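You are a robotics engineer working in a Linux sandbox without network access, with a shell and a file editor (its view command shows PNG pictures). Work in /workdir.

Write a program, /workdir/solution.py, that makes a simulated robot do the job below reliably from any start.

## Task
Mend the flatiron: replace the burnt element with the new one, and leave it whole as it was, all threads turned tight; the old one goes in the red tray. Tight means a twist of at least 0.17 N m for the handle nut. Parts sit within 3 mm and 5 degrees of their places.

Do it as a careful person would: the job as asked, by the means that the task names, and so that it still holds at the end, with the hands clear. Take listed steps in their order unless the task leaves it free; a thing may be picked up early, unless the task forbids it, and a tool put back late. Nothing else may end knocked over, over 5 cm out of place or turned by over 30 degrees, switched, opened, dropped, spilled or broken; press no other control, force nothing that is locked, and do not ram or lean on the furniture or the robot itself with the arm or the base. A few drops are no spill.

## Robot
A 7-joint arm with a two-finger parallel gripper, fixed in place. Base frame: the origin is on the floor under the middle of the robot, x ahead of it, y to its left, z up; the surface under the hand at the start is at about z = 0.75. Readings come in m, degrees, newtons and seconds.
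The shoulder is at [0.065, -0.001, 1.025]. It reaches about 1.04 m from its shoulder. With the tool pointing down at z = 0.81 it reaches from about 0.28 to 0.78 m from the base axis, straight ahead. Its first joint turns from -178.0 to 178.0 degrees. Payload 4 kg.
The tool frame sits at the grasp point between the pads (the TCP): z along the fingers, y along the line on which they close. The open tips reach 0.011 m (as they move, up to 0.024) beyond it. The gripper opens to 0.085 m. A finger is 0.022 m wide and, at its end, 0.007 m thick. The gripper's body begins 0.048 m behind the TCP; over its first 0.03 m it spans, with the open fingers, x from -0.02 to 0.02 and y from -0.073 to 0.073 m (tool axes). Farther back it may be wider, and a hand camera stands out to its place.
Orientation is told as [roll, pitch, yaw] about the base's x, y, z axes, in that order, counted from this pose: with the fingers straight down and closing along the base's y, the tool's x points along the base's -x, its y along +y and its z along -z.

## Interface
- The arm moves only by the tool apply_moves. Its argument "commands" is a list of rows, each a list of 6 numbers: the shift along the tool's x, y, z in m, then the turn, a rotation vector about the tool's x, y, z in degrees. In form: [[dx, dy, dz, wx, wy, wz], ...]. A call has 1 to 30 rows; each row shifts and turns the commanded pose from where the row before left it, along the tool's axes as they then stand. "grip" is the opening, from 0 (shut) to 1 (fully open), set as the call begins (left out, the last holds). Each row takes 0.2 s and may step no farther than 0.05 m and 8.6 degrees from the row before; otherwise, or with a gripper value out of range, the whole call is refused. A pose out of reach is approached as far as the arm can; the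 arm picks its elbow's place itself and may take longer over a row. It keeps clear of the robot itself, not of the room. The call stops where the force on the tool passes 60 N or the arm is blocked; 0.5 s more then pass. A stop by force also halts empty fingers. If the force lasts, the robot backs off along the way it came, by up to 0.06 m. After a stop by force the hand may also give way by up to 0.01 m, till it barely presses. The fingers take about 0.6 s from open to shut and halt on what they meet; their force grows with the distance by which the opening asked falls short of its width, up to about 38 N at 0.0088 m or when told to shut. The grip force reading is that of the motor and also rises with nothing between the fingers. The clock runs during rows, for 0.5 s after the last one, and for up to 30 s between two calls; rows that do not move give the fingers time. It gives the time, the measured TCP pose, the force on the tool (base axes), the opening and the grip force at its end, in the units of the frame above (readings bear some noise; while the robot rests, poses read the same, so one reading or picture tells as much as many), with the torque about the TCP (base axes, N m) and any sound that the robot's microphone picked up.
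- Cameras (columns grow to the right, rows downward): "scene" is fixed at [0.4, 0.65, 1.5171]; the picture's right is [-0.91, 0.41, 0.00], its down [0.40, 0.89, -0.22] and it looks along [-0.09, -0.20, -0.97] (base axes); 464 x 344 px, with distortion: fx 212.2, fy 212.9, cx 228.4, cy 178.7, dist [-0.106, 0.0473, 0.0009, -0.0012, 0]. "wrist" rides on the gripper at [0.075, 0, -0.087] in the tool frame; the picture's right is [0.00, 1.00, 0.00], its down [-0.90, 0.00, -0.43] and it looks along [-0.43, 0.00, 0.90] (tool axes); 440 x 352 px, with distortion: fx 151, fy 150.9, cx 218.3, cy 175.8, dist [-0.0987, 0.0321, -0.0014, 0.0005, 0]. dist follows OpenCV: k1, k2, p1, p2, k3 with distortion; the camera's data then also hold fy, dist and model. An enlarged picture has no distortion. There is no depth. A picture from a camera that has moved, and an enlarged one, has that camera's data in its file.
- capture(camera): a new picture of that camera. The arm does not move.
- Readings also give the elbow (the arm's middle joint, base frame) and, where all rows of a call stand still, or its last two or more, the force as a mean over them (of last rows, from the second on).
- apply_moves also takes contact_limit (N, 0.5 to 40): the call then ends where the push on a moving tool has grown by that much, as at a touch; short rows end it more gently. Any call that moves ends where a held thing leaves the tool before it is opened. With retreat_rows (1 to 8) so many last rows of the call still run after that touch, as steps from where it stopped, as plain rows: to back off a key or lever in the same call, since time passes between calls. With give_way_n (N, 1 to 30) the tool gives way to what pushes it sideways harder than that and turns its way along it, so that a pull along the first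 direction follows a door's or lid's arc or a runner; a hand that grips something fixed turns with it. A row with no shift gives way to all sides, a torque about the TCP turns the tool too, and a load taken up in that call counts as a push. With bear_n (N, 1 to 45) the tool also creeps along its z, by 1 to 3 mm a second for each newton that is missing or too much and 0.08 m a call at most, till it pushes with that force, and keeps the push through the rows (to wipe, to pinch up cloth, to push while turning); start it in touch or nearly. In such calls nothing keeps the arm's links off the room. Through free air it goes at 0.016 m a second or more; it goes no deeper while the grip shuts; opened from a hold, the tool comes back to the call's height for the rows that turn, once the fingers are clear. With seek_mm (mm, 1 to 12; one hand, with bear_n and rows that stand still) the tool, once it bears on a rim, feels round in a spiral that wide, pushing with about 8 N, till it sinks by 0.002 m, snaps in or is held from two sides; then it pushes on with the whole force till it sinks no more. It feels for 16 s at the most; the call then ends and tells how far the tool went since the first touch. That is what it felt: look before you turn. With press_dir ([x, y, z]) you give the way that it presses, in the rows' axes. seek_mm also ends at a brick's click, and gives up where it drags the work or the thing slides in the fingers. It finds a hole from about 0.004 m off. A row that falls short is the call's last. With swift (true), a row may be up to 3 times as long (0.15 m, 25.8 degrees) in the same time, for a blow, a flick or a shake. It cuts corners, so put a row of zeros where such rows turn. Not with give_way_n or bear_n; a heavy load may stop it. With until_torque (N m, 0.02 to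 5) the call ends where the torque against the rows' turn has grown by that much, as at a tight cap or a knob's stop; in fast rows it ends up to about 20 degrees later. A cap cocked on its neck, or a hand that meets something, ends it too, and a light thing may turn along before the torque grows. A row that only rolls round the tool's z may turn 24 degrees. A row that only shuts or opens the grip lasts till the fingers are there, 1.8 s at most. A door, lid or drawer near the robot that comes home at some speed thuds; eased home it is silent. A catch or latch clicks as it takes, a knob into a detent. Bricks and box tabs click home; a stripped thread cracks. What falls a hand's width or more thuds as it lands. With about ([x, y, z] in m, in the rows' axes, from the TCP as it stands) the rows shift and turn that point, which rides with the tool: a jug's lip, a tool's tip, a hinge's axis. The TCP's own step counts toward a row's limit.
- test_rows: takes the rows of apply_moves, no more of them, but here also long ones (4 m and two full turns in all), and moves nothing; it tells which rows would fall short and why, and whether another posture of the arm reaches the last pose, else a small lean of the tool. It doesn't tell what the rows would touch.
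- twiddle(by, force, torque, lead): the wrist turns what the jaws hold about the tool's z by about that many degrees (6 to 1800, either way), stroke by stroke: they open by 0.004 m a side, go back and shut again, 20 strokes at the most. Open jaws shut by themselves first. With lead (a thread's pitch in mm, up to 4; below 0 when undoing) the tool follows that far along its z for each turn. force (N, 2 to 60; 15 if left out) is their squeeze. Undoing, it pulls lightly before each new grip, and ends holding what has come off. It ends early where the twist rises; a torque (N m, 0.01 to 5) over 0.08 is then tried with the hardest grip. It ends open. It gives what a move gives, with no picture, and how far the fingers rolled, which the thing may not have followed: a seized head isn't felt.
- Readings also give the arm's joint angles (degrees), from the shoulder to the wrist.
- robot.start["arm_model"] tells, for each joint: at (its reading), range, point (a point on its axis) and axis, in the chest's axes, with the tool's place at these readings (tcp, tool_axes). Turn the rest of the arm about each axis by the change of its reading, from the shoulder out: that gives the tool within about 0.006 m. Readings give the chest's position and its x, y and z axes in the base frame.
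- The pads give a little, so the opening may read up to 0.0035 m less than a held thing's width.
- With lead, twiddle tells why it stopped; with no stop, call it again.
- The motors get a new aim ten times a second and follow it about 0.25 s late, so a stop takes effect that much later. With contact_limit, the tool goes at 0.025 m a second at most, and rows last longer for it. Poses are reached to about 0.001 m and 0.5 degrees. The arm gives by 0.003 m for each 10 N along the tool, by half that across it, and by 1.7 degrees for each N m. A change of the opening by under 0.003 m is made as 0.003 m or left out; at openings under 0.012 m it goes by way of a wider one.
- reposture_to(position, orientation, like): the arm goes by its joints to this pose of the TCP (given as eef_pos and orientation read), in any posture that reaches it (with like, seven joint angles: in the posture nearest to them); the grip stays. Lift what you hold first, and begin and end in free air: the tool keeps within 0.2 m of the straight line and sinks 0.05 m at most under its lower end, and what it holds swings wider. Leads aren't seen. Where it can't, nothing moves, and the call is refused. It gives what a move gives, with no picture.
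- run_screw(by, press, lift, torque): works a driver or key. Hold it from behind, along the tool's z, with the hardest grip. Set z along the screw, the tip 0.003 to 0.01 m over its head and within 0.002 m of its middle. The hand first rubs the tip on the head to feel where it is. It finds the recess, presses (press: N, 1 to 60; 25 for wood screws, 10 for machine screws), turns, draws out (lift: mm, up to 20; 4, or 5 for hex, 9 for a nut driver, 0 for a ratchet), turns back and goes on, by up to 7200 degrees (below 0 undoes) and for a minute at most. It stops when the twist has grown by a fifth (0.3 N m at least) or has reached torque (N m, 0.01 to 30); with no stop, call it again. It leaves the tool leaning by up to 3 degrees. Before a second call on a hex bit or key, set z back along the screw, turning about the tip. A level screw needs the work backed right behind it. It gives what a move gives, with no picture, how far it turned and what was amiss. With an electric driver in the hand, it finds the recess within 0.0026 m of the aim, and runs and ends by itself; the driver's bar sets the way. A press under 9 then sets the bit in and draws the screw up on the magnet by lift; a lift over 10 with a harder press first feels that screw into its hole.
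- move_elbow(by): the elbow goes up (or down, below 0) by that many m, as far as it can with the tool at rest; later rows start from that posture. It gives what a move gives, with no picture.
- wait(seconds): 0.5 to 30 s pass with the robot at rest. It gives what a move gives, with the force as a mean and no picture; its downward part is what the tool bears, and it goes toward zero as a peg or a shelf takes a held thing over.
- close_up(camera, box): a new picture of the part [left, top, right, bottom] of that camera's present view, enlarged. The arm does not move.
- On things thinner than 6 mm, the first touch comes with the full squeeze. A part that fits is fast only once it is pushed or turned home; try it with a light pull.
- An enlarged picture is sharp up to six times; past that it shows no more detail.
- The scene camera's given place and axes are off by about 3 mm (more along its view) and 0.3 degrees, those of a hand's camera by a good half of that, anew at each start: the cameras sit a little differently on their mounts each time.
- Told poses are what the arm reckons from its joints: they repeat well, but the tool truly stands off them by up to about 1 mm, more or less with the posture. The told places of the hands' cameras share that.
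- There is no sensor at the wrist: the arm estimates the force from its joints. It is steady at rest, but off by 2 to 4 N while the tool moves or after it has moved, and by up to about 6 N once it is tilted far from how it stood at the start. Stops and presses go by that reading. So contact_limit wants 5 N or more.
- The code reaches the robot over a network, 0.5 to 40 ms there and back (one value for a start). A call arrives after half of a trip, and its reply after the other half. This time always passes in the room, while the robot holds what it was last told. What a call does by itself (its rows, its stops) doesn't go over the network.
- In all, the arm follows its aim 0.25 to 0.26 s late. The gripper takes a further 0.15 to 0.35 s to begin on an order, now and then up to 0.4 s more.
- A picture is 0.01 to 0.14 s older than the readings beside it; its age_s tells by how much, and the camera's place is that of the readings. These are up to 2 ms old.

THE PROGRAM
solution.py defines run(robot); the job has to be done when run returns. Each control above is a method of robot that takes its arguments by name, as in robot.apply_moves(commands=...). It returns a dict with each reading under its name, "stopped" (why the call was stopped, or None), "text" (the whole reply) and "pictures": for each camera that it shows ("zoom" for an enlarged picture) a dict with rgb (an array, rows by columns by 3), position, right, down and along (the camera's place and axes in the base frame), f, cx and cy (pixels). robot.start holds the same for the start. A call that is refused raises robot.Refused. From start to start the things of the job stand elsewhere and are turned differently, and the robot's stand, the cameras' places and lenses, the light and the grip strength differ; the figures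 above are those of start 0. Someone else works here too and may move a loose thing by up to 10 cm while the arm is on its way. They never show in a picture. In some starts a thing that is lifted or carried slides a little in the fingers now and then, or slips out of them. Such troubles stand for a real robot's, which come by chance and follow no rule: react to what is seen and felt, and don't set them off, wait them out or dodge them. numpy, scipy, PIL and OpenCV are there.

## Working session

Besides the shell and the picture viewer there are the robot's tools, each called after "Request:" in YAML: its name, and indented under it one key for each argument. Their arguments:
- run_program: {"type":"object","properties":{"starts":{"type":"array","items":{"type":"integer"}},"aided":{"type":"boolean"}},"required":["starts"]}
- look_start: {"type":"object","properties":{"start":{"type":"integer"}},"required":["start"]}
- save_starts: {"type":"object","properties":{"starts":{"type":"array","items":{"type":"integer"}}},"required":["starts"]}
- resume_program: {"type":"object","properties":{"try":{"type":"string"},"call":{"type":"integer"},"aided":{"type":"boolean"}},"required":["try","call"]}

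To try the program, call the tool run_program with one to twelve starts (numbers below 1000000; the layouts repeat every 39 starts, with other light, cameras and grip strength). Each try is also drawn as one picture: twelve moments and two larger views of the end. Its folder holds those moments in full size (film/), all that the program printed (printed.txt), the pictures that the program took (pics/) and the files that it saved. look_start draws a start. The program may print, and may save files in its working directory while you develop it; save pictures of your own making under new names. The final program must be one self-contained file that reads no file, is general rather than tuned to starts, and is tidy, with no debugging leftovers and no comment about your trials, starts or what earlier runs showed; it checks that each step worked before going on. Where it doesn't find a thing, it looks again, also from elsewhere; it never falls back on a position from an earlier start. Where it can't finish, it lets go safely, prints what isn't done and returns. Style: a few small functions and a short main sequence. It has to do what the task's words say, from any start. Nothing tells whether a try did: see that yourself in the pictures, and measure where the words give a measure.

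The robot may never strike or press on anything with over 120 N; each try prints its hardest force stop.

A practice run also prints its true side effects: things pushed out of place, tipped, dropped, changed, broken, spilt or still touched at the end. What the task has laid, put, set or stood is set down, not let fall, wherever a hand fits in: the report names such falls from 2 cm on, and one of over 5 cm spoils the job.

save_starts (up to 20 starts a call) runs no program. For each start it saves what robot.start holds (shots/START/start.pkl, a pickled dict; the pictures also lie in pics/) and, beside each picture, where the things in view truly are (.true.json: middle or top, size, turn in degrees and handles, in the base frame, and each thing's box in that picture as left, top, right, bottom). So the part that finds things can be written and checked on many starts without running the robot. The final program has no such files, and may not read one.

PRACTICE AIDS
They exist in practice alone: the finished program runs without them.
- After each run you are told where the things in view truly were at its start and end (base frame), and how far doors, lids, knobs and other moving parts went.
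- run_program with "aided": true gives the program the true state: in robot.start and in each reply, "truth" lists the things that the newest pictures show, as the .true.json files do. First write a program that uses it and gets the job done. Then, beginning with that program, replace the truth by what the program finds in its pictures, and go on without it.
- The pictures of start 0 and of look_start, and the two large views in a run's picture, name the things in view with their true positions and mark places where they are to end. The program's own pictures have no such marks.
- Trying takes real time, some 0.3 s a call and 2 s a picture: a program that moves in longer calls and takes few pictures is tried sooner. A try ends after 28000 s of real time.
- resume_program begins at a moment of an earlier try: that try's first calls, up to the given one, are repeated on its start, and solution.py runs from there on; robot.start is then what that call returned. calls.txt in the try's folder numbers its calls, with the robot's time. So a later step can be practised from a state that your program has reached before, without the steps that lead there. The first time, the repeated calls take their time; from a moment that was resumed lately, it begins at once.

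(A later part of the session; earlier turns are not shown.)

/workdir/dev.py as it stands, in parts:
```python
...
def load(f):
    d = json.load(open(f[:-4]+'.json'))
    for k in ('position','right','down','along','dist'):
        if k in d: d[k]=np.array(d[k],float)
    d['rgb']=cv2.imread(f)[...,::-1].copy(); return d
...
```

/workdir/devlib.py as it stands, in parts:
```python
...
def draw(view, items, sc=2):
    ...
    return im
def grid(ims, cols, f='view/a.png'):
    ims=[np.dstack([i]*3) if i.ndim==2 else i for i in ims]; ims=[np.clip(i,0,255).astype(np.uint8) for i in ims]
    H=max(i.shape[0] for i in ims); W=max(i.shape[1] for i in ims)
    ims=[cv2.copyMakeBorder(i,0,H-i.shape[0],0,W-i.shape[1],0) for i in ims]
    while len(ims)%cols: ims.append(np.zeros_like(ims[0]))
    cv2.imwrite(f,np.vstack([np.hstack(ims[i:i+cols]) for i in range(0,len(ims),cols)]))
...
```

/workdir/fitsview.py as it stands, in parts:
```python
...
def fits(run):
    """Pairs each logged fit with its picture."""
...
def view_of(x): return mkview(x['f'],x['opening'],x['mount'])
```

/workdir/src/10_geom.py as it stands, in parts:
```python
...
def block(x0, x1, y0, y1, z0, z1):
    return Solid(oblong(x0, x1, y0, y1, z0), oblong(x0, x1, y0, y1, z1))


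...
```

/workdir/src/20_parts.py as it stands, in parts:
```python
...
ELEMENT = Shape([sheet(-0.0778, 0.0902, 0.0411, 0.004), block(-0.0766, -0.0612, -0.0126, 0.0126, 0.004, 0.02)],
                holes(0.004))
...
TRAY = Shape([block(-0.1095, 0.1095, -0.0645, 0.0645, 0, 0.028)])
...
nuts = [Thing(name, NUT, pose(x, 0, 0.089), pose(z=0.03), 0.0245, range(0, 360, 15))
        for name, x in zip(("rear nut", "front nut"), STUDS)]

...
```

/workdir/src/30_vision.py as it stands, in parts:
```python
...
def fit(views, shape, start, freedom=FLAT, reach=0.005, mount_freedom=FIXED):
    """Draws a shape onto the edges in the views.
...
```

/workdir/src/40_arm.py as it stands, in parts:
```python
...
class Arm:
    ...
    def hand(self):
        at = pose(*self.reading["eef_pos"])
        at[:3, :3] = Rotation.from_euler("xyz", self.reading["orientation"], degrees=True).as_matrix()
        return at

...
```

Request:
run_program:
  starts: [40,41,44,59,60,63]
  aided: true

```text
start 40: the program ran to its end; ended at 253 s after 209 calls; force stops 0; side effects: none; picture: runs/021_start40/film.png
truly, at the start (base frame, m): iron soleplate middle [0.522, 0.309, 0.799], turned -137.0 degrees; iron hood middle [0.523, 0.309, 0.782], turned -137.0 degrees; iron handle middle [0.53, 0.317, 0.814], turned -137.0 degrees; new element middle [0.416, 0.461, 0.76], turned 175.0 degrees; handle nut middle [0.564, 0.348, 0.846], turned -137.0 degrees; handle nut middle [0.497, 0.285, 0.846], turned -137.0 degrees; red tray top [0.747, 0.283, 0.754], turned 145.0 degrees; leaflet middle [0.27, 0.707, 0.874], turned -41.0 degrees
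truly, at the end (base frame, m): iron soleplate middle [0.522, 0.309, 0.799], turned -138.0 degrees; iron hood middle [0.521, 0.31, 0.781], turned -138.0 degrees; iron handle middle [0.529, 0.317, 0.814], turned -138.0 degrees; new element middle [0.416, 0.461, 0.76], turned 175.0 degrees; handle nut middle [0.564, 0.347, 0.846], turned 106.0 degrees; handle nut middle [0.496, 0.285, 0.846], turned 111.0 degrees; red tray top [0.747, 0.283, 0.754], turned 145.0 degrees; red tray middle [0.747, 0.283, 0.764], turned -35.0 degrees

start 41: the program ran to its end; ended at 246 s after 209 calls; force stops 0; side effects: none; picture: runs/021_start41/film.png
truly, at the start (base frame, m): iron soleplate middle [0.336, 0.377, 0.799], turned 165.0 degrees; iron hood middle [0.337, 0.377, 0.782], turned 165.0 degrees; iron handle middle [0.347, 0.374, 0.814], turned 165.0 degrees; new element middle [0.075, 0.528, 0.76], turned -50.0 degrees; handle nut middle [0.391, 0.362, 0.846], turned 165.0 degrees; handle nut middle [0.302, 0.386, 0.846], turned 165.0 degrees; red tray top [0.568, 0.235, 0.754], turned 145.0 degrees
truly, at the end (base frame, m): iron soleplate middle [0.336, 0.377, 0.799], turned 164.0 degrees; iron hood middle [0.337, 0.378, 0.781], turned 164.0 degrees; iron handle middle [0.347, 0.375, 0.814], turned 164.0 degrees; new element middle [0.075, 0.528, 0.76], turned -50.0 degrees; handle nut middle [0.391, 0.362, 0.846], turned 47.0 degrees; handle nut middle [0.303, 0.387, 0.846], turned 52.0 degrees; red tray top [0.568, 0.235, 0.754], turned 145.0 degrees; red tray middle [0.568, 0.235, 0.764], turned -35.0 degrees; upturned basket middle [0.441, 0.716, 0.786], turned 150.0 degrees; leaflet middle [0.115, 0.73, 0.874], turned -49.0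 degrees

start 44: the program ran to its end; ended at 251 s after 209 calls; force stops 0; side effects: none; picture: runs/021_start44/film.png
truly, at the start (base frame, m): iron soleplate middle [0.485, 0.429, 0.799], turned -123.0 degrees; iron hood middle [0.485, 0.43, 0.782], turned -123.0 degrees; iron handle middle [0.491, 0.439, 0.814], turned -123.0 degrees; new element middle [0.287, 0.544, 0.76], turned 62.0 degrees; handle nut middle [0.516, 0.477, 0.846], turned -123.0 degrees; handle nut middle [0.466, 0.4, 0.846], turned -123.0 degrees; red tray top [0.662, 0.326, 0.754], turned 139.0 degrees; red tray middle [0.662, 0.326, 0.764], turned -41.0 degrees
truly, at the end (base frame, m): iron soleplate middle [0.484, 0.429, 0.799], turned -125.0 degrees; iron hood middle [0.483, 0.43, 0.781], turned -125.0 degrees; iron handle middle [0.489, 0.439, 0.814], turned -125.0 degrees; new element middle [0.287, 0.544, 0.76], turned 62.0 degrees; handle nut middle [0.516, 0.476, 0.846], turned 117.0 degrees; handle nut middle [0.464, 0.4, 0.846], turned 119.0 degrees; red tray top [0.662, 0.326, 0.754], turned 139.0 degrees; red tray middle [0.662, 0.326, 0.764], turned -41.0 degrees; upturned basket middle [0.512, 0.787, 0.786], turned 150.0 degrees

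start 59: the program ran to its end; ended at 247 s after 209 calls; force stops 0; side effects: none; picture: runs/021_start59/film.png
truly, at the start (base frame, m): iron soleplate middle [0.516, 0.267, 0.799], turned -121.0 degrees; iron hood middle [0.516, 0.267, 0.782], turned -121.0 degrees; iron handle middle [0.521, 0.276, 0.814], turned -121.0 degrees; new element middle [0.345, 0.345, 0.76], turned 3.0 degrees; handle nut middle [0.545, 0.316, 0.846], turned -121.0 degrees; handle nut middle [0.498, 0.237, 0.846], turned -121.0 degrees; red tray top [0.716, 0.183, 0.754], turned 113.0 degrees; red tray middle [0.716, 0.183, 0.764], turned -67.0 degrees
truly, at the end (base frame, m): iron soleplate middle [0.514, 0.267, 0.799], turned -123.0 degrees; iron hood middle [0.513, 0.268, 0.781], turned -123.0 degrees; iron handle middle [0.519, 0.277, 0.814], turned -123.0 degrees; new element middle [0.345, 0.345, 0.76], turned 3.0 degrees; handle nut middle [0.545, 0.315, 0.846], turned 113.0 degrees; handle nut middle [0.495, 0.238, 0.846], turned 117.0 degrees; red tray top [0.716, 0.183, 0.754], turned 113.0 degrees; red tray middle [0.716, 0.183, 0.764], turned -67.0 degrees; upturned basket middle [0.547, 0.61, 0.786], turned 150.0 degrees; air filter middle [0.75, 0.579, 0.817], turned -117.0 degrees

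start 60: the program ran to its end; ended at 242 s after 209 calls; force stops 0; side effects: none; picture: runs/021_start60/film.png
truly, at the start (base frame, m): iron soleplate middle [0.467, 0.237, 0.799], turned -164.0 degrees; iron hood middle [0.468, 0.237, 0.782], turned -164.0 degrees; iron handle middle [0.478, 0.24, 0.814], turned -164.0 degrees; new element middle [0.165, 0.43, 0.76], turned 126.0 degrees; handle nut middle [0.522, 0.253, 0.846], turned -164.0 degrees; handle nut middle [0.434, 0.227, 0.846], turned -164.0 degrees; red tray top [0.707, 0.145, 0.754], turned 136.0 degrees; leaflet middle [0.266, 0.576, 0.874], turned -45.0 degrees; upturned basket middle [0.547, 0.61, 0.786], turned 150.0 degrees; red tray middle [0.707, 0.145, 0.764], turned -44.0 degrees
truly, at the end (base frame, m): iron soleplate middle [0.467, 0.238, 0.799], turned -166.0 degrees; iron hood middle [0.467, 0.239, 0.781], turned -166.0 degrees; iron handle middle [0.477, 0.241, 0.814], turned -166.0 degrees; new element middle [0.165, 0.43, 0.76], turned 126.0 degrees; handle nut middle [0.522, 0.252, 0.846], turned 71.0 degrees; handle nut middle [0.433, 0.229, 0.846], turned 74.0 degrees; red tray top [0.707, 0.145, 0.754], turned 136.0 degrees; red tray middle [0.707, 0.145, 0.764], turned -44.0 degrees; leaflet middle [0.266, 0.576, 0.874], turned -45.0 degrees; upturned basket middle [0.547, 0.61, 0.786], turned 150.0 degrees

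start 63: the program ran to its end; ended at 247 s after 209 calls; force stops 0; side effects: none; picture: runs/021_start63/film.png
truly, at the start (base frame, m): iron soleplate middle [0.53, 0.304, 0.799], turned -133.0 degrees; iron hood middle [0.53, 0.304, 0.782], turned -133.0 degrees; iron handle middle [0.537, 0.312, 0.814], turned -133.0 degrees; new element middle [0.394, 0.395, 0.76], turned 8.0 degrees; handle nut middle [0.569, 0.345, 0.846], turned -133.0 degrees; handle nut middle [0.506, 0.278, 0.846], turned -133.0 degrees; red tray top [0.662, 0.155, 0.754], turned 129.0 degrees
truly, at the end (base frame, m): iron soleplate middle [0.529, 0.305, 0.799], turned -135.0 degrees; iron hood middle [0.529, 0.305, 0.781], turned -136.0 degrees; iron handle middle [0.536, 0.313, 0.814], turned -136.0 degrees; new element middle [0.394, 0.395, 0.76], turned 8.0 degrees; handle nut middle [0.569, 0.345, 0.846], turned 111.0 degrees; handle nut middle [0.504, 0.28, 0.846], turned 112.0 degrees; red tray top [0.662, 0.155, 0.754], turned 129.0 degrees; red tray middle [0.662, 0.155, 0.764], turned -51.0 degrees; upturned basket middle [0.547, 0.681, 0.786], turned 150.0 degrees; leaflet middle [0.219, 0.61, 0.874], turned -37.0 degrees
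```

```bash
cd /workdir && cat > t12.py <<'E'
import pickle,sys,glob,numpy as np
import matplotlib; matplotlib.use('Agg'); import matplotlib.pyplot as plt
fs=sorted(sum([glob.glob(g+'/e4.pkl') for g in sys.argv[1:]],[]))
fig,ax=plt.subplots(len(fs),2,figsize=(18,2.4*len(fs)))
for i,f in enumerate(fs):
    o=pickle.load(open(f,'rb'))
    for j,k in enumerate(('rear nut','front nut')):
        if k not in o: continue
        R=o[k]; a=ax[i,j]
        nut=np.unwrap([r[1]-r[2] for r in R],period=360)
        nut=np.array([(r[1]-r[2]+180)%360-180 for r in R])
        a.plot(nut/400,'k',lw=1); a.plot([r[5][2] for r in R],'r.-'); a.plot([(r[7]-.024)*300 for r in R],'b.-')
        a.plot([((r[4]-r[10]+180)%360-180)/3 for r in R],'g-',lw=.7)
        for n,r in enumerate(R):
            if r[0]=='base': a.plot(n,r[5][2],'ko')
        a.set_ylim(-.35,.55); a.grid(); a.set_title('%s %s ff %.0f final %d %s'%(f[5:16],k,R[1][9],nut[-1],[r[11] for r in R if r[11]]),fontsize=9)
plt.tight_layout(); plt.savefig('view/a.png',dpi=80)
E
python3 t12.py 'runs/021_*'
```

```text
Traceback (most recent call last):
  File "/workdir/t12.py", line 2, in <module>
    import matplotlib; matplotlib.use('Agg'); import matplotlib.pyplot as plt
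    ^^^^^^^^^^^^^^^^^
ModuleNotFoundError: No module named 'matplotlib'
```

View /workdir/view/a.png

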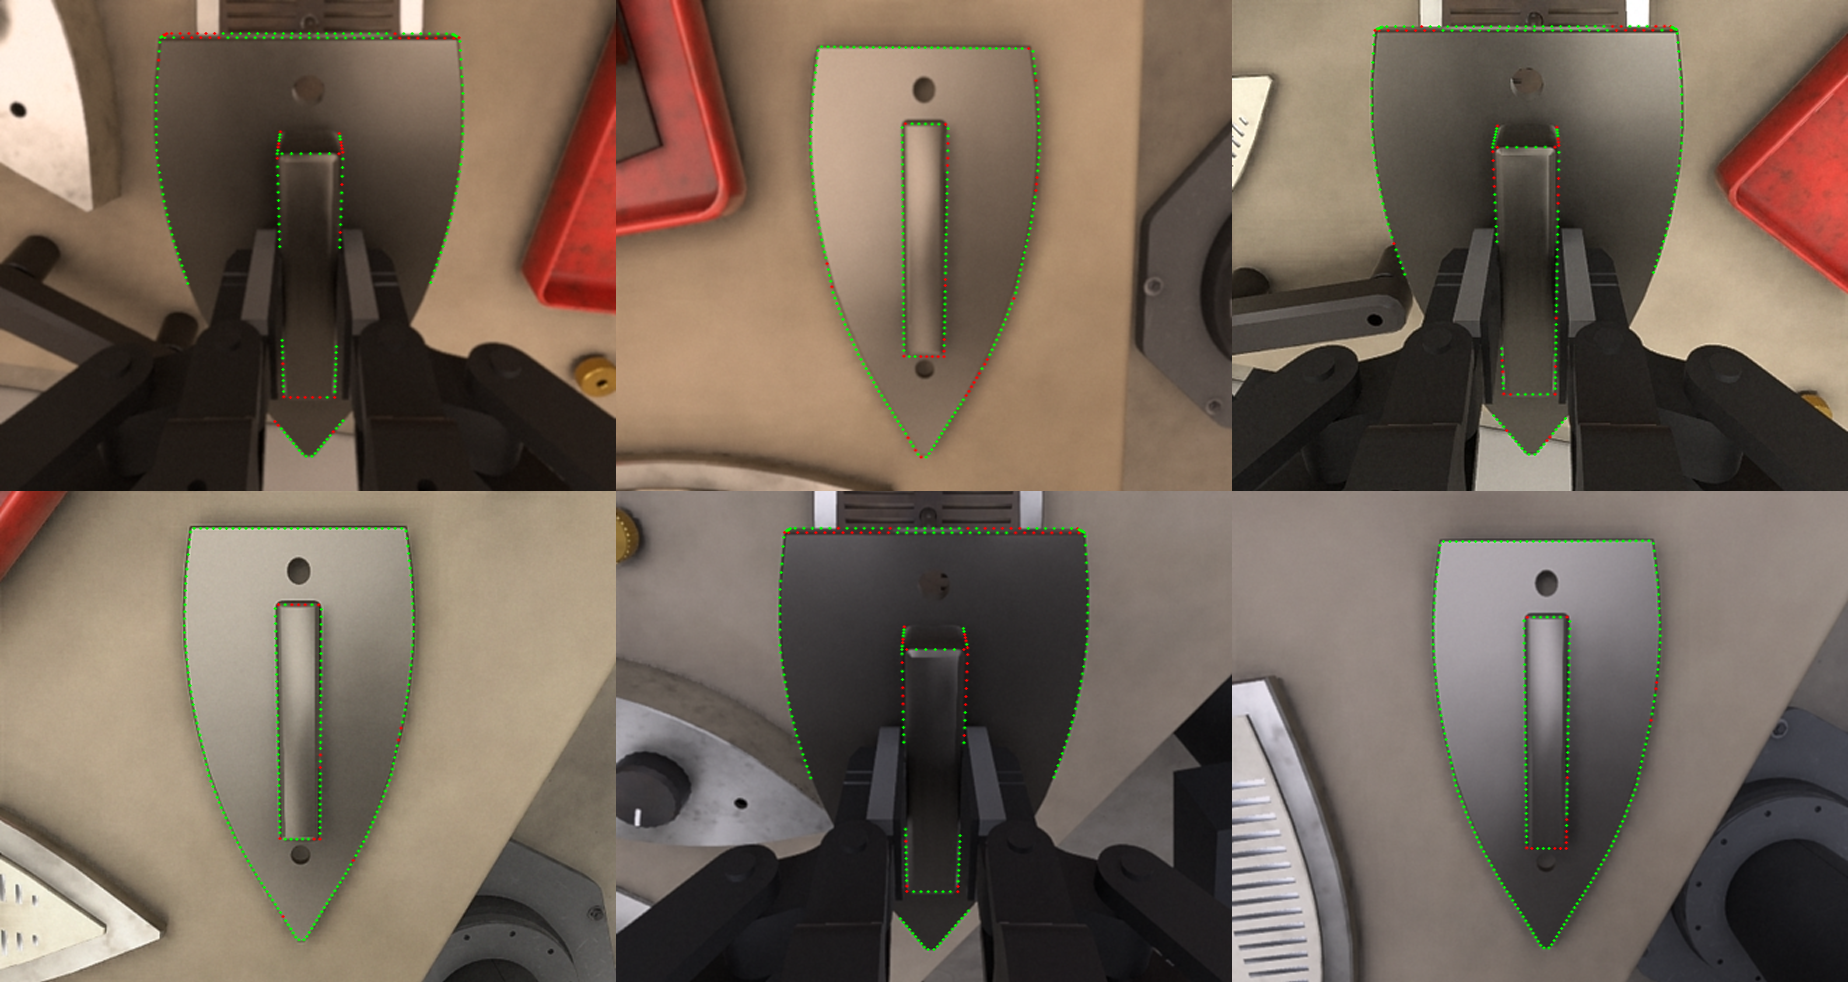

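```bash
cd /workdir && cat > t12.py <<'E'
import pickle,sys,glob,numpy as np,cv2
fs=sorted(sum([glob.glob(g+'/e4.pkl') for g in sys.argv[1:]],[]))
W,H=860,210
im=np.full((H*len(fs),2*W,3),255,np.uint8)
for i,f in enumerate(fs):
    o=pickle.load(open(f,'rb'))
    for j,k in enumerate(('rear nut','front nut')):
        if k not in o: continue
        R=o[k]
        P=lambda n,v:(int(j*W+10+n*9.4),int(i*H+H*(0.55-v)/0.9))
        for v in (-.2,-.1,0,.1,.2,.3,.4): cv2.line(im,P(0,v),P(88,v),(150,)*3 if v==0 else (225,)*3)
        def plot(v,c):
            cv2.polylines(im,[np.int32([P(n,x) for n,x in enumerate(v)])],False,c,1,cv2.LINE_AA)
            for n,x in enumerate(v): cv2.circle(im,P(n,x),2,c,-1)
        nut=np.array([(r[1]-r[2]+180)%360-180 for r in R])
        plot(nut/400,(0,0,0)); plot([r[5][2] for r in R],(0,0,255)); plot([(r[7]-.024)*300 for r in R],(255,0,0))
        for n,r in enumerate(R):
            if r[0]=='base': cv2.circle(im,P(n,r[5][2]),5,(0,160,0),-1)
        cv2.putText(im,'%s %s ff %.0f final %d %s'%(f[5:16],k,R[1][9],nut[-1],[r[11] for r in R if r[11]]),(j*W+200,i*H+14),0,.5,(0,0,0))
cv2.imwrite('view/a.png',im)
E
python3 t12.py 'runs/021_*'
```

```text
(no output)
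```

View /workdir/view/a.png

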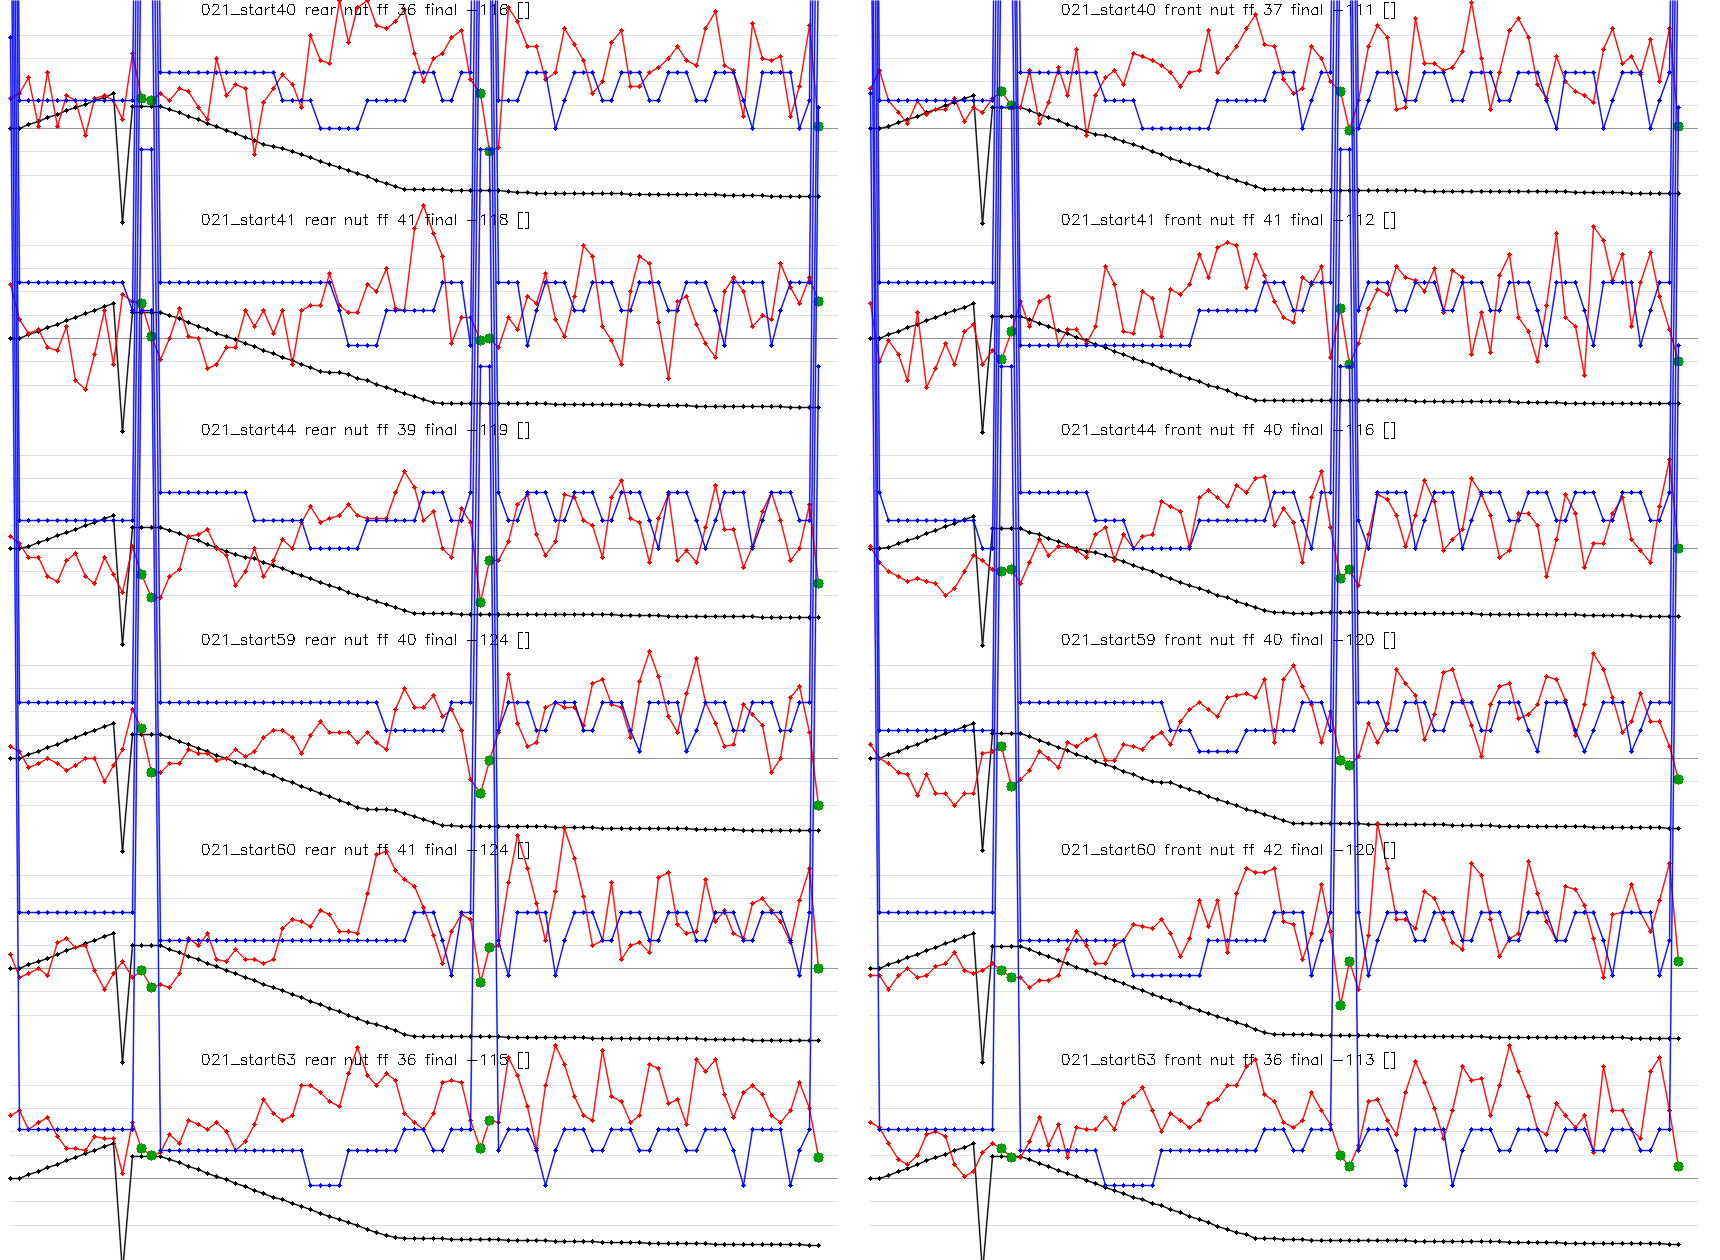

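```bash
cd /workdir && cat runs/018_*/moves.txt | grep -o "stopped.*" | sed 's/row [0-9]*/row N/' | sort | uniq -c | cut -c1-330; cat fitsview.py devlib.py | head -90; grep -n "SET_DOWN.*burnt" -B4 -A8 runs/018_start59/log.txt | cut -c1-160
```

```text
     66 stopped in row N: the force on the tool changed by as much as was asked; the commanded pose now lies on the row's line, as far along as the tool got 
      2 stopped in row N: the held thing left the tool; the commanded pose is now the measured one 
      5 stopped in row N: the torque grew by the amount asked; the commanded pose is now the measured one 
from devlib import *
def fits(run):
    """Pairs each logged fit with its picture."""
    S=pickle.load(open(run+'/state.pkl','rb'))
    calls=[int(l.split()[0][1:]) for l in open(run+'/moves.txt') if 'close_up' in l]
    pics=dict(zip(calls,sorted(glob.glob(run+'/pics/*zoom.png'),key=lambda f:int(os.path.basename(f).split('_')[0]))))
    out=[]
    for n,kind,start,end,score,mount,opening,held,hold,stack in S['fits']:
        if n in pics: out.append(dict(n=n,kind=kind[0] if kind else '',start=start,end=end,score=score,mount=mount,opening=opening,held=held,hold=hold,stack=stack,f=pics[n]))
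    return out
T={t.name:t for t in [iron,tray,burnt,fresh,plate,hood,handle]+nuts}
def view_of(x): return mkview(x['f'],x['opening'],x['mount'])
import json, glob, pickle, time, sys, os
for f in sorted(glob.glob('/workdir/src/[0-8]*.py')): exec(compile(open(f).read(), f, 'exec'))
from dev import load
TO_CAM = np.eye(4); TO_CAM[:3,:3]=np.array([[0,1,0],[0.9028,0,0.43],[0.43,0,-0.9028]]).T; TO_CAM[:3,3]=[-0.075,0,0.0867]
def mkview(f, opening=0.085, mount=np.eye(4)):
    v = View(load(f), mount)
    if 'scene' not in f:
        v.hand = v.camera @ inv(mount) @ inv(TO_CAM); v.block(hand_shape(opening), v.hand)
    return v
def layout(s):
    t={}
    for c in ('scene','wrist'):
        for x in json.load(open(f'/workdir/shots/{s%39}/pics/000_{c}.true.json'))['things']: t[x['name']]=x
    h=t['iron handle']; e=t['new element']; r=t['red tray']
    return dict(iron=pose(*h['centre'][:2],TABLE,t['iron hood']['yaw']), element=pose(*e['centre'][:2],TABLE,e['yaw'])@pose(-0.006), tray=pose(*(r.get('top') or r['centre'])[:2],TABLE,r['yaw']+90))
def draw(view, items, sc=2):
    im = cv2.resize(view.rgb[...,::-1].astype(np.uint8), None, fx=sc, fy=sc, interpolation=cv2.INTER_CUBIC)
    for shape, at in items:
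        e = view.edges_of(shape, at)
        if not len(e): continue
        n, off, w = view.match(e, at, view.camera, 1.5)
        for (u,v),o,ww in zip(view.project(carried(at,e[:,:3])),off,w):
            cv2.circle(im,(int((u+.5)*sc*16-8),int((v+.5)*sc*16-8)),14,(0,255,0) if ww>0 and abs(o)<1.2 else (0,0,255),-1,cv2.LINE_AA,4)
    return im
def grid(ims, cols, f='view/a.png'):
    ims=[np.dstack([i]*3) if i.ndim==2 else i for i in ims]; ims=[np.clip(i,0,255).astype(np.uint8) for i in ims]
    H=max(i.shape[0] for i in ims); W=max(i.shape[1] for i in ims)
    ims=[cv2.copyMakeBorder(i,0,H-i.shape[0],0,W-i.shape[1],0) for i in ims]
    while len(ims)%cols: ims.append(np.zeros_like(ims[0]))
    cv2.imwrite(f,np.vstack([np.hstack(ims[i:i+cols]) for i in range(0,len(ims),cols)]))
def mm(a,b): return (six_of(inv(a)@b)*[1e3,1e3,1e3,1,1,1]).round(1)
np.set_printoptions(suppress=True, linewidth=170)

WHOLE=joined([(SOLE,pose()),(HOOD,pose(z=.0105)),(HANDLE,pose(z=.039))]+[(NUT,pose(x,0,.089)) for x in STUDS])
86- 415.9 #264      fit ['SNUG'] score 0.59 moved -0.1 0.1 0.0 -0.0 0.0 -0.1 (0.5301 0.2707 0.7509 y-120.0 t0.1) 
87- 427.1 #271      fit ['PINCHED'] score 0.81 moved 0.5 0.4 0.1 0.1 0.0 -0.3 (0.5295 0.2702 0.8671 y-120.0 t0.4) 
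88- 427.1 #271   hold burnt element 0.5 0.4 0.1 0.1 0.0 -0.3 0.0259
89- 431.9 #273      fit ['FLAT'] score 0.59 moved -1.2 1.2 -0.1 -0.0 0.0 -0.0 (0.7152 0.1875 0.7499 y-157.2 t0.0) 
90: 431.9 #273 SET_DOWN (0.7041 0.1829 0.7539 y22.8 t0.0) burnt element real 600
91- 433.6 #275      fit ['PINCHED'] score 0.85 moved -0.1 0.0 0.0 -0.0 -0.0 0.0 (0.7039 0.1829 0.8671 y22.9 t0.0) 
92- 433.6 #275   hold burnt element 0.5 0.4 0.1 0.0 -0.0 -0.3 0.0259
93- 438.5 #278   lowered: over 0.9 [-1.7, -1.2, 0.2] True
94- 442.2 #282      fit ['FLAT'] score 0.91 moved 0.3 0.2 1.5 0.0 0.0 0.2 (0.7043 0.1832 0.7554 y23.0 t0.0) 
95- 442.2 #282 PICK_UP new element None real 612
96- 445.4 #284      fit ['FLAT'] score 0.94 moved 2.4 -5.4 0.9 -0.0 0.0 -0.0 (0.3397 0.3455 0.7509 y2.3 t0.0) 
97- 452.4 #290      fit ['PINCHED'] score 0.90 moved 0.2 0.3 0.3 -0.1 -0.3 -0.4 (0.3402 0.3469 0.8681 y1.9 t0.0) 
98- 452.4 #290   hold new element 0.2 0.3 0.3 -0.1 -0.3 -0.4 0.0259
```

```bash
cd /workdir && cat > t13.py <<'E'
from fitsview import *
ims=[]
for run in ('runs/018_start59','runs/018_start41'):
    F=fits(run)
    for i,x in enumerate(F):
        if x['held']=='burnt element' and x['kind']=='FLAT':
            v=view_of(x); v.block(ELEMENT,v.hand@x['hold'])
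            at,s,_=fit([v],TRAY,x['start']); print(s)
            ims.append(draw(v,[(TRAY,at)],1.4))
            y=[y for y in F[i+1:] if y['kind']=='FLAT'][0]
            v=view_of(y); at,s,_=fit([v],TRAY,at); print(s)
            ims.append(draw(v,[(TRAY,at),(ELEMENT,y['end'])],1.4))
grid(ims,2)
E
python3 t13.py
```

```text
0.5913461538461539
0.9945945945945946
0.8210526315789474
1.0
```

View /workdir/view/a.png

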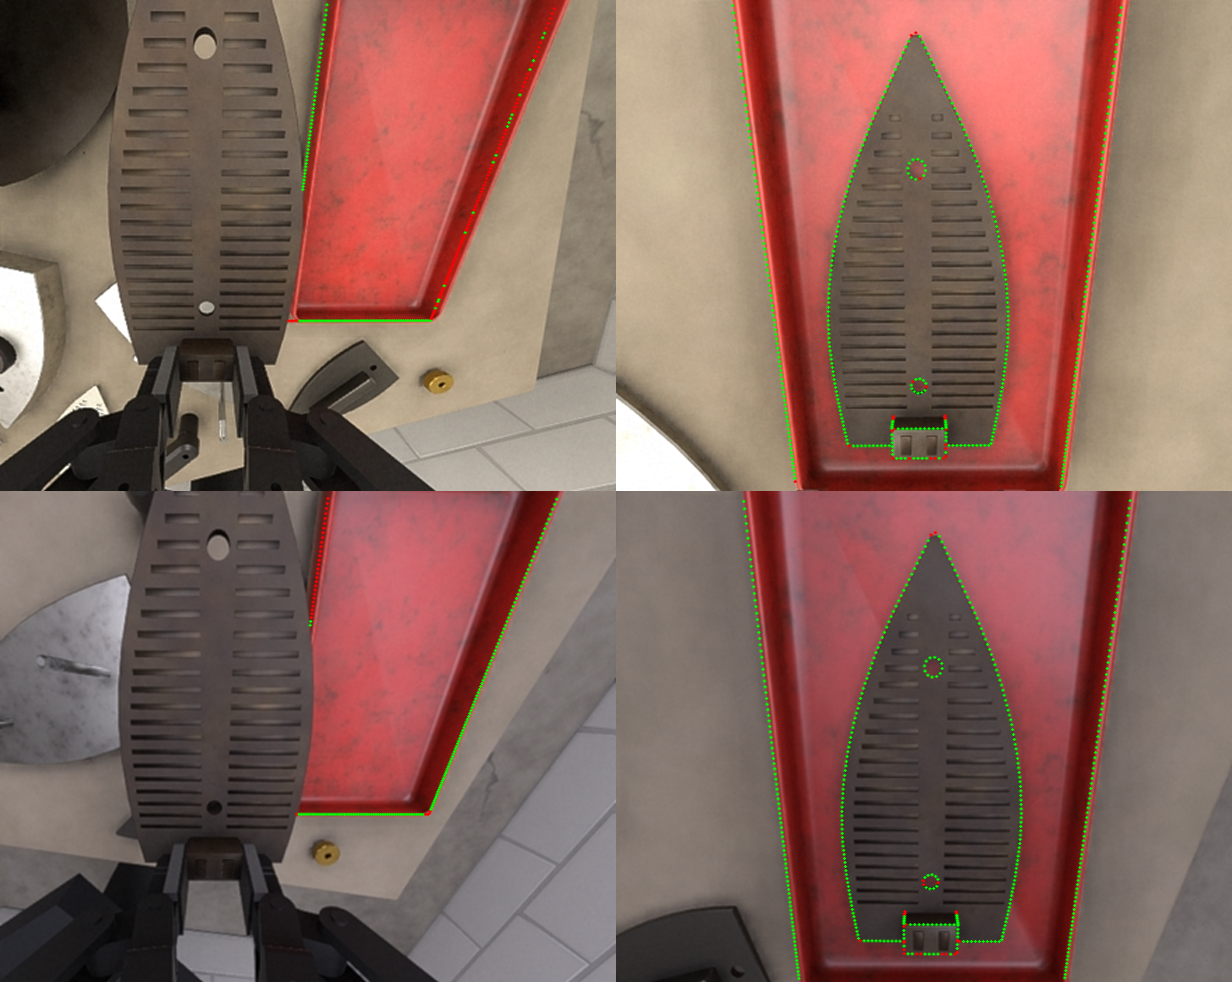

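```bash
cd /workdir && grep -h -E "lowered|SET_DOWN|PUT_ON" runs/018_*/log.txt | awk '{$1="";$2="";print}' | sed -E 's/\(.*\)//; s/real [0-9]+//' | paste - - | cut -c1-110 | sort | column -c 200 | head -50; grep -h -B3 -A1 "left the tool" runs/018_*/moves.txt | cut -c1-170
```

```text
407.3 #267 apply_moves n3 {} p[0.4266, 0.3493, 0.8161] o[0.0, 0.2, 42.5] F[0.7, -0.8, 0.3] M[-0.06, 0.29, 0.03] w0.0417 q3 -51.6 q7 142.6  
409.0 #268 apply_moves n6 {'contact_limit': 8} p[0.4273, 0.3491, 0.7903] o[0.1, 0.2, 42.5] F[1.0, 0.1, 2.8] M[-0.03, 0.07, 0.08] w0.0417 q3 -49.8 q7 141.3  
410.9 #269 apply_moves n1 {'grip': 0.0} p[0.4274, 0.349, 0.7903] o[0.1, 0.3, 42.5] F[0.9, 0.2, 2.8] M[-0.03, 0.08, 0.07] w0.026 q3 -49.8 q7 141.3  
413.1 #270 apply_moves n19 {'contact_limit': 12} p[0.4274, 0.3488, 0.8358] o[0.1, 0.2, 42.5] F[0.4, 0.0, -0.2] M[-0.22, 0.28, -0.04] w0.0 q3 -52.7 q7 143.8 stopped in row
--
342.4 #214 apply_moves n1 {} p[0.5354, 0.3077, 0.8726] o[0.0, 0.0, -134.5] F[1.1, 1.6, -0.9] M[-0.38, 0.33, 0.02] w0.0384 q3 1.0 q7 13.3  
344.1 #215 apply_moves n6 {'contact_limit': 8} p[0.5358, 0.308, 0.847] o[0.0, 0.0, -134.5] F[1.2, 0.8, 0.1] M[-0.23, 0.29, 0.09] w0.0384 q3 0.9 q7 13.3  
345.4 #216 apply_moves n1 {'grip': 0.0} p[0.5358, 0.308, 0.8471] o[0.0, 0.1, -134.5] F[1.5, 0.6, 0.3] M[-0.26, 0.35, 0.11] w0.024 q3 0.9 q7 13.3  
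347.1 #217 apply_moves n13 {'contact_limit': 12} p[0.5358, 0.3079, 0.8779] o[0.0, 0.1, -134.5] F[1.0, 0.0, -1.4] M[-0.11, 0.1, -0.05] w0.0 q3 0.9 q7 13.2 stopped in row 7bash: column: command not found
```

```bash
cd /workdir && grep -h -E "lowered|SET_DOWN|PUT_ON" runs/018_*/log.txt | awk '{$1="";$2="";print}' | sed -E 's/\(.*\)//; s/real [0-9]+//; s/\[.*\]//; s/lowered: over//' | tr -s ' ' | paste - - | sort | tr '\n\t' ';:' | fold -w 200; echo; grep -h "hold" runs/018_*/log.txt | awk '{$1="";$2="";$3="";print}' | sort | awk 'NR%3==0' | tr '\n' ';' | fold -w 200
```

```text
 0.1 True: PUT_ON rear nut ; 0.3 False: PUT_ON pressure plate ; 0.3 True:; 0.5 True: PUT_ON handle ; 0.6 True: PUT_ON front nut ; 0.7 True: SET_DOWN hood ; 0.8 True: PUT_ON hood ; 0.9 True: PUT_ON new
 element ; 1.0 True: SET_DOWN handle ; 1.1 True: SET_DOWN pressure plate ; 1.3 True: SET_DOWN front nut ; 3.4 True: SET_DOWN burnt element ; PUT_ON front nut : 0.6 True; PUT_ON handle : 0.3 True; PUT_
ON hood : 1.4 True; PUT_ON new element : 0.0 True; PUT_ON new element : 0.1 True; PUT_ON pressure plate : 1.0 True; PUT_ON pressure plate : SET_DOWN rear nut ; PUT_ON rear nut : 0.1 True; SET_DOWN bur
nt element : -0.5 True; SET_DOWN burnt element : -3.2 False; SET_DOWN front nut : -1.2 True; SET_DOWN front nut : 0.1 True; SET_DOWN front nut : 0.3 True; SET_DOWN front nut : 1.6 True; SET_DOWN handl
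e : -0.4 True; SET_DOWN handle : -2.3 True; SET_DOWN handle : 4.3 True; SET_DOWN hood : -0.1 True; SET_DOWN hood : -1.2 True; SET_DOWN hood : 0.7 True; SET_DOWN pressure plate : -0.9 True; SET_DOWN pr
essure plate : 0.5 True; SET_DOWN pressure plate : 1.7 True; SET_DOWN rear nut : -1.5 True; SET_DOWN rear nut : 0.0 True; SET_DOWN rear nut : 0.3 True; SET_DOWN rear nut : 0.5 True;
   burnt element 0.4 -0.6 0.2 0.1 -0.5 -0.4 0.026;   burnt element 0.5 0.4 0.1 0.0 -0.0 -0.3 0.0259;   front nut -0.6 -0.1 0.6 -0.1 0.1 -0.1 0.0248;   front nut -0.8 -0.0 0.7 -0.1 0.3 -0.1 0.0248;   f
ront nut -1.4 -0.6 1.2 -0.0 0.3 0.1 0.0248;   front nut -1.4 0.5 -0.5 -0.1 3.5 -0.1 0.0249;   front nut 0.5 0.3 0.1 -0.1 -0.1 -0.1 0.0244;   handle -0.4 -0.3 -1.5 0.5 0.4 -0.1 0.0241;   handle -0.6 0.
2 0.0 0.1 0.6 0.0 0.0239;   handle 0.0 -0.0 0.2 0.0 0.4 -0.3 0.024;   handle 0.2 0.3 -1.0 -0.2 0.6 -0.3 0.0241;   hood -0.1 0.2 0.1 0.1 -1.7 0.0 0.04;   hood -0.7 -0.2 0.4 -0.2 -0.8 0.5 0.04;   hood 0
.1 0.4 0.6 0.2 -2.1 -0.1 0.04;   hood 0.6 0.4 0.2 0.3 -1.8 0.2 0.04;   new element -0.4 -0.1 0.8 -0.1 -0.4 -0.1 0.026;   new element 0.2 0.3 0.3 -0.1 -0.3 -0.4 0.0259;   pressure plate -0.4 -0.4 -1.2 
0.6 4.5 -0.2 0.0141;   pressure plate -0.7 0.3 -1.3 0.2 3.8 0.0 0.014;   pressure plate -1.0 0.4 -1.1 -0.1 4.7 0.3 0.014;   pressure plate -1.8 0.2 -1.9 -0.0 5.6 0.1 0.014;   rear nut -0.1 -0.2 -0.4 -
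0.1 0.0 0.1 0.0248;   rear nut -1.1 -0.6 1.9 -0.3 0.3 0.0 0.0248;   rear nut 0.1 0.4 -0.2 -0.1 4.9 -0.0 0.0249;   rear nut 0.4 -0.0 -0.2 0.0 -0.2 -0.1 0.0244;   rear nut 1.0 -0.7 0.2 -0.1 0.4 0.1 0.02
48;
```

```bash
cd /workdir && cat > t14.py <<'E'
import pickle,glob,numpy as np
for f in sorted(glob.glob('runs/021_*/e4.pkl')):
    o=pickle.load(open(f,'rb'))
    for k,R in o.items():
        idx=[i for i,r in enumerate(R) if r[0]=='shut'][1:]
        s=''
        for i in idx:
            S=R[i:i+34]; op=[S[0][7]]; tw=[]; hit=None
            for n,r in enumerate(S[1:]):
                op.append(r[7]); tw.append(r[5][2])
                d=np.diff(op); c=np.sign(d[abs(d)>2e-4])
                if np.count_nonzero(np.diff(c))>=3: hit=n; break
            b0=R[i-1][5][2]; b1=R[i+34][5][2]
            top=np.mean(sorted(tw[-15:])[-3:])
            s+=' | hit %s nut %d top-b0 %.2f top-b1 %.2f max-b %.2f early %.2f'%(hit,(r[1]-r[2]+180)%360-180,top-b0,top-b1,max(tw[-15:])-(b0+b1)/2,np.mean(sorted(tw[:8])[-3:])-b0)
        print(f[13:16],k[0],s)
E
python3 t14.py
```

```text
t40 r  | hit 31 nut -107 top-b0 0.42 top-b1 0.39 max-b 0.42 early 0.10 | hit 10 nut -112 top-b0 0.57 top-b1 0.46 max-b 0.57 early 0.57
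t40 f  | hit 30 nut -106 top-b0 0.35 top-b1 0.29 max-b 0.36 early 0.18 | hit 9 nut -108 top-b0 0.44 top-b1 0.42 max-b 0.47 early 0.44
t41 r  | hit None nut -111 top-b0 0.49 top-b1 0.51 max-b 0.57 early 0.04 | hit 9 nut -113 top-b0 0.34 top-b1 0.18 max-b 0.32 early 0.21
t41 f  | hit None nut -107 top-b0 0.37 top-b1 0.27 max-b 0.33 early 0.10 | hit 8 nut -108 top-b0 0.40 top-b1 0.39 max-b 0.42 early 0.40
t44 r  | hit 32 nut -113 top-b0 0.49 top-b1 0.51 max-b 0.55 early 0.27 | hit 7 nut -114 top-b0 0.28 top-b1 0.38 max-b 0.33 early 0.28
t44 f  | hit 31 nut -110 top-b0 0.40 top-b1 0.44 max-b 0.44 early 0.13 | hit 6 nut -112 top-b0 0.33 top-b1 0.24 max-b 0.33 early 0.33
t59 r  | hit None nut -116 top-b0 0.32 top-b1 0.41 max-b 0.40 early 0.09 | hit 8 nut -119 top-b0 0.28 top-b1 0.47 max-b 0.46 early 0.28
t59 f  | hit None nut -112 top-b0 0.48 top-b1 0.37 max-b 0.47 early 0.20 | hit 9 nut -115 top-b0 0.41 top-b1 0.47 max-b 0.44 early 0.35
t60 r  | hit None nut -117 top-b0 0.55 top-b1 0.53 max-b 0.57 early 0.21 | hit 6 nut -119 top-b0 0.44 top-b1 0.53 max-b 0.55 early 0.44
t60 f  | hit 31 nut -115 top-b0 0.46 top-b1 0.58 max-b 0.53 early 0.15 | hit 7 nut -117 top-b0 0.43 top-b1 0.43 max-b 0.59 early 0.43
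t63 r  | hit 30 nut -104 top-b0 0.39 top-b1 0.36 max-b 0.45 early 0.14 | hit 9 nut -109 top-b0 0.28 top-b1 0.44 max-b 0.40 early 0.28
t63 f  | hit 30 nut -106 top-b0 0.37 top-b1 0.36 max-b 0.42 early 0.15 | hit 9 nut -108 top-b0 0.38 top-b1 0.38 max-b 0.45 early 0.38
```

```bash
cd /workdir && cat t11.py | head -30; time python3 t11.py | tail -40 | cut -c1-170
```

```text
from calib2 import *
import collections
allf=[x for r in ('44','59','41','39','40') for x in fits('runs/018_start'+r)]
R=collections.defaultdict(list); sets=[]
for x,y in zip(allf,allf[1:]+allf[:1]):
    if x['kind']=='PINCHED':
        v=view_of(x); t=T[x['held']]; p,s,_=fit([v],t.shape,v.hand@inv(t.grip),PINCHED); R[t.name[-3:]].append(np.r_[mm(inv(t.grip),inv(v.hand)@p),s])
    if x['kind']=='FLAT' and y['kind']=='SNUG':
        v=view_of(x); st=[T[n] for n in x['stack']]
        if x['held']: v.block(T[x['held']].shape,v.hand@x['hold'])
        sh=joined([(SOLE,pose())]+[(p.shape,p.seat) for p in st]); p,s,_=fit([v],sh,y['end'])
        if len(st)<=1: sets.append((view_of(x),p,FLAT))
        for q in st: v.block(q.shape,p@q.seat)
        p2,s2,_=fit([v],PINS,p,SNUG,reach=.0015)
        R['iron %d %s'%(len(st),'aside' if x['held'] else 'over')].append(np.r_[mm(p,p2),s,s2,(p[2,3]-TABLE)*1e3])
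for k,v in sorted(R.items()): print(k,len(v),np.mean(v,0).round(2),np.std(v,0).round(2),np.min(v,0)[6:8].round(2))
ate 14 [-0.19 -0.12  0.36 -0.11  0.01  0.    0.73] [0.36 0.27 0.53 0.23 0.23 0.1  0.05] [0.63]
dle 12 [ 0.01 -0.12  0.32  0.1   0.12 -0.08  0.8 ] [0.54 0.2  0.49 0.24 0.22 0.21 0.04] [0.7]
ent 12 [ 0.06  0.08 -0.02 -0.04 -0.08 -0.29  0.85] [0.54 0.29 0.63 0.13 0.23 0.13 0.03] [0.77]
iron 0 aside 3 [ 0.07 -0.03  0.07  0.    0.    0.03  0.87  0.83 -0.9 ] [0.05 0.05 0.05 0.   0.   0.09 0.03 0.03 1.  ] [0.83 0.79]
iron 1 aside 3 [ 0.1   0.    0.    0.    0.    0.27  0.83  0.71 -0.72] [0.08 0.16 0.   0.   0.   0.19 0.02 0.05 1.  ] [0.81 0.64]
iron 1 over 7 [-0.03  0.03  0.    0.    0.    0.03  0.83  0.57 -1.13] [0.21 0.1  0.   0.   0.   0.07 0.04 0.05 1.32] [0.77 0.5 ]
iron 2 aside 2 [-0.05 -0.05  0.    0.    0.   -0.2   0.77  0.81  0.39] [0.05 0.15 0.   0.   0.   0.1  0.05 0.02 1.1 ] [0.72 0.79]
iron 2 over 6 [ 0.2   0.03  0.    0.    0.    0.03  0.85  0.77 -1.06] [0.13 0.05 0.   0.   0.   0.05 0.06 0.06 0.93] [0.74 0.7 ]
iron 3 aside 2 [0.   0.5  0.   0.   0.   0.   0.8  0.76 0.4 ] [0.   0.2  0.   0.   0.   0.1  0.02 0.05 1.09] [0.79 0.71]
iron 3 over 6 [ 0.    0.1   0.    0.    0.    0.03  0.87  0.7  -0.12] [0.2  0.14 0.   0.   0.   0.2  0.02 0.05 0.84] [0.84 0.65]
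iron 4 aside 2 [-0.35 -0.05  0.    0.    0.    0.05  0.83  0.73  0.02] [0.15 0.35 0.   0.   0.   0.05 0.03 0.04 0.46] [0.8  0.69]
iron 4 over 7 [0.09 0.09 0.   0.   0.   0.03 0.88 0.66 0.08] [0.22 0.22 0.   0.   0.   0.21 0.01 0.06 1.1 ] [0.86 0.58]
iron 5 aside 2 [-0.25  0.    0.    0.    0.   -0.05  0.81  0.73  0.25] [0.15 0.2  0.   0.   0.   0.15 0.04 0.05 1.03] [0.77 0.68]
iron 5 over 7 [ 0.01  0.03  0.    0.    0.    0.04  0.88  0.64 -0.03] [0.03 0.22 0.   0.   0.   0.16 0.01 0.09 1.06] [0.86 0.48]
nut 28 [ 0.82 -0.09  3.88  0.02 -5.15 -0.05  0.74] [1.29 0.31 1.24 0.09 9.21 0.09 0.1 ] [0.49]
ood 12 [-0.52 -0.21 -0.27  0.06 -0.03  0.16  0.83] [0.33 0.31 0.29 0.17 0.13 0.2  0.03] [0.77]
real	0m9.376s
user	0m9.031s
sys	0m0.505s
```

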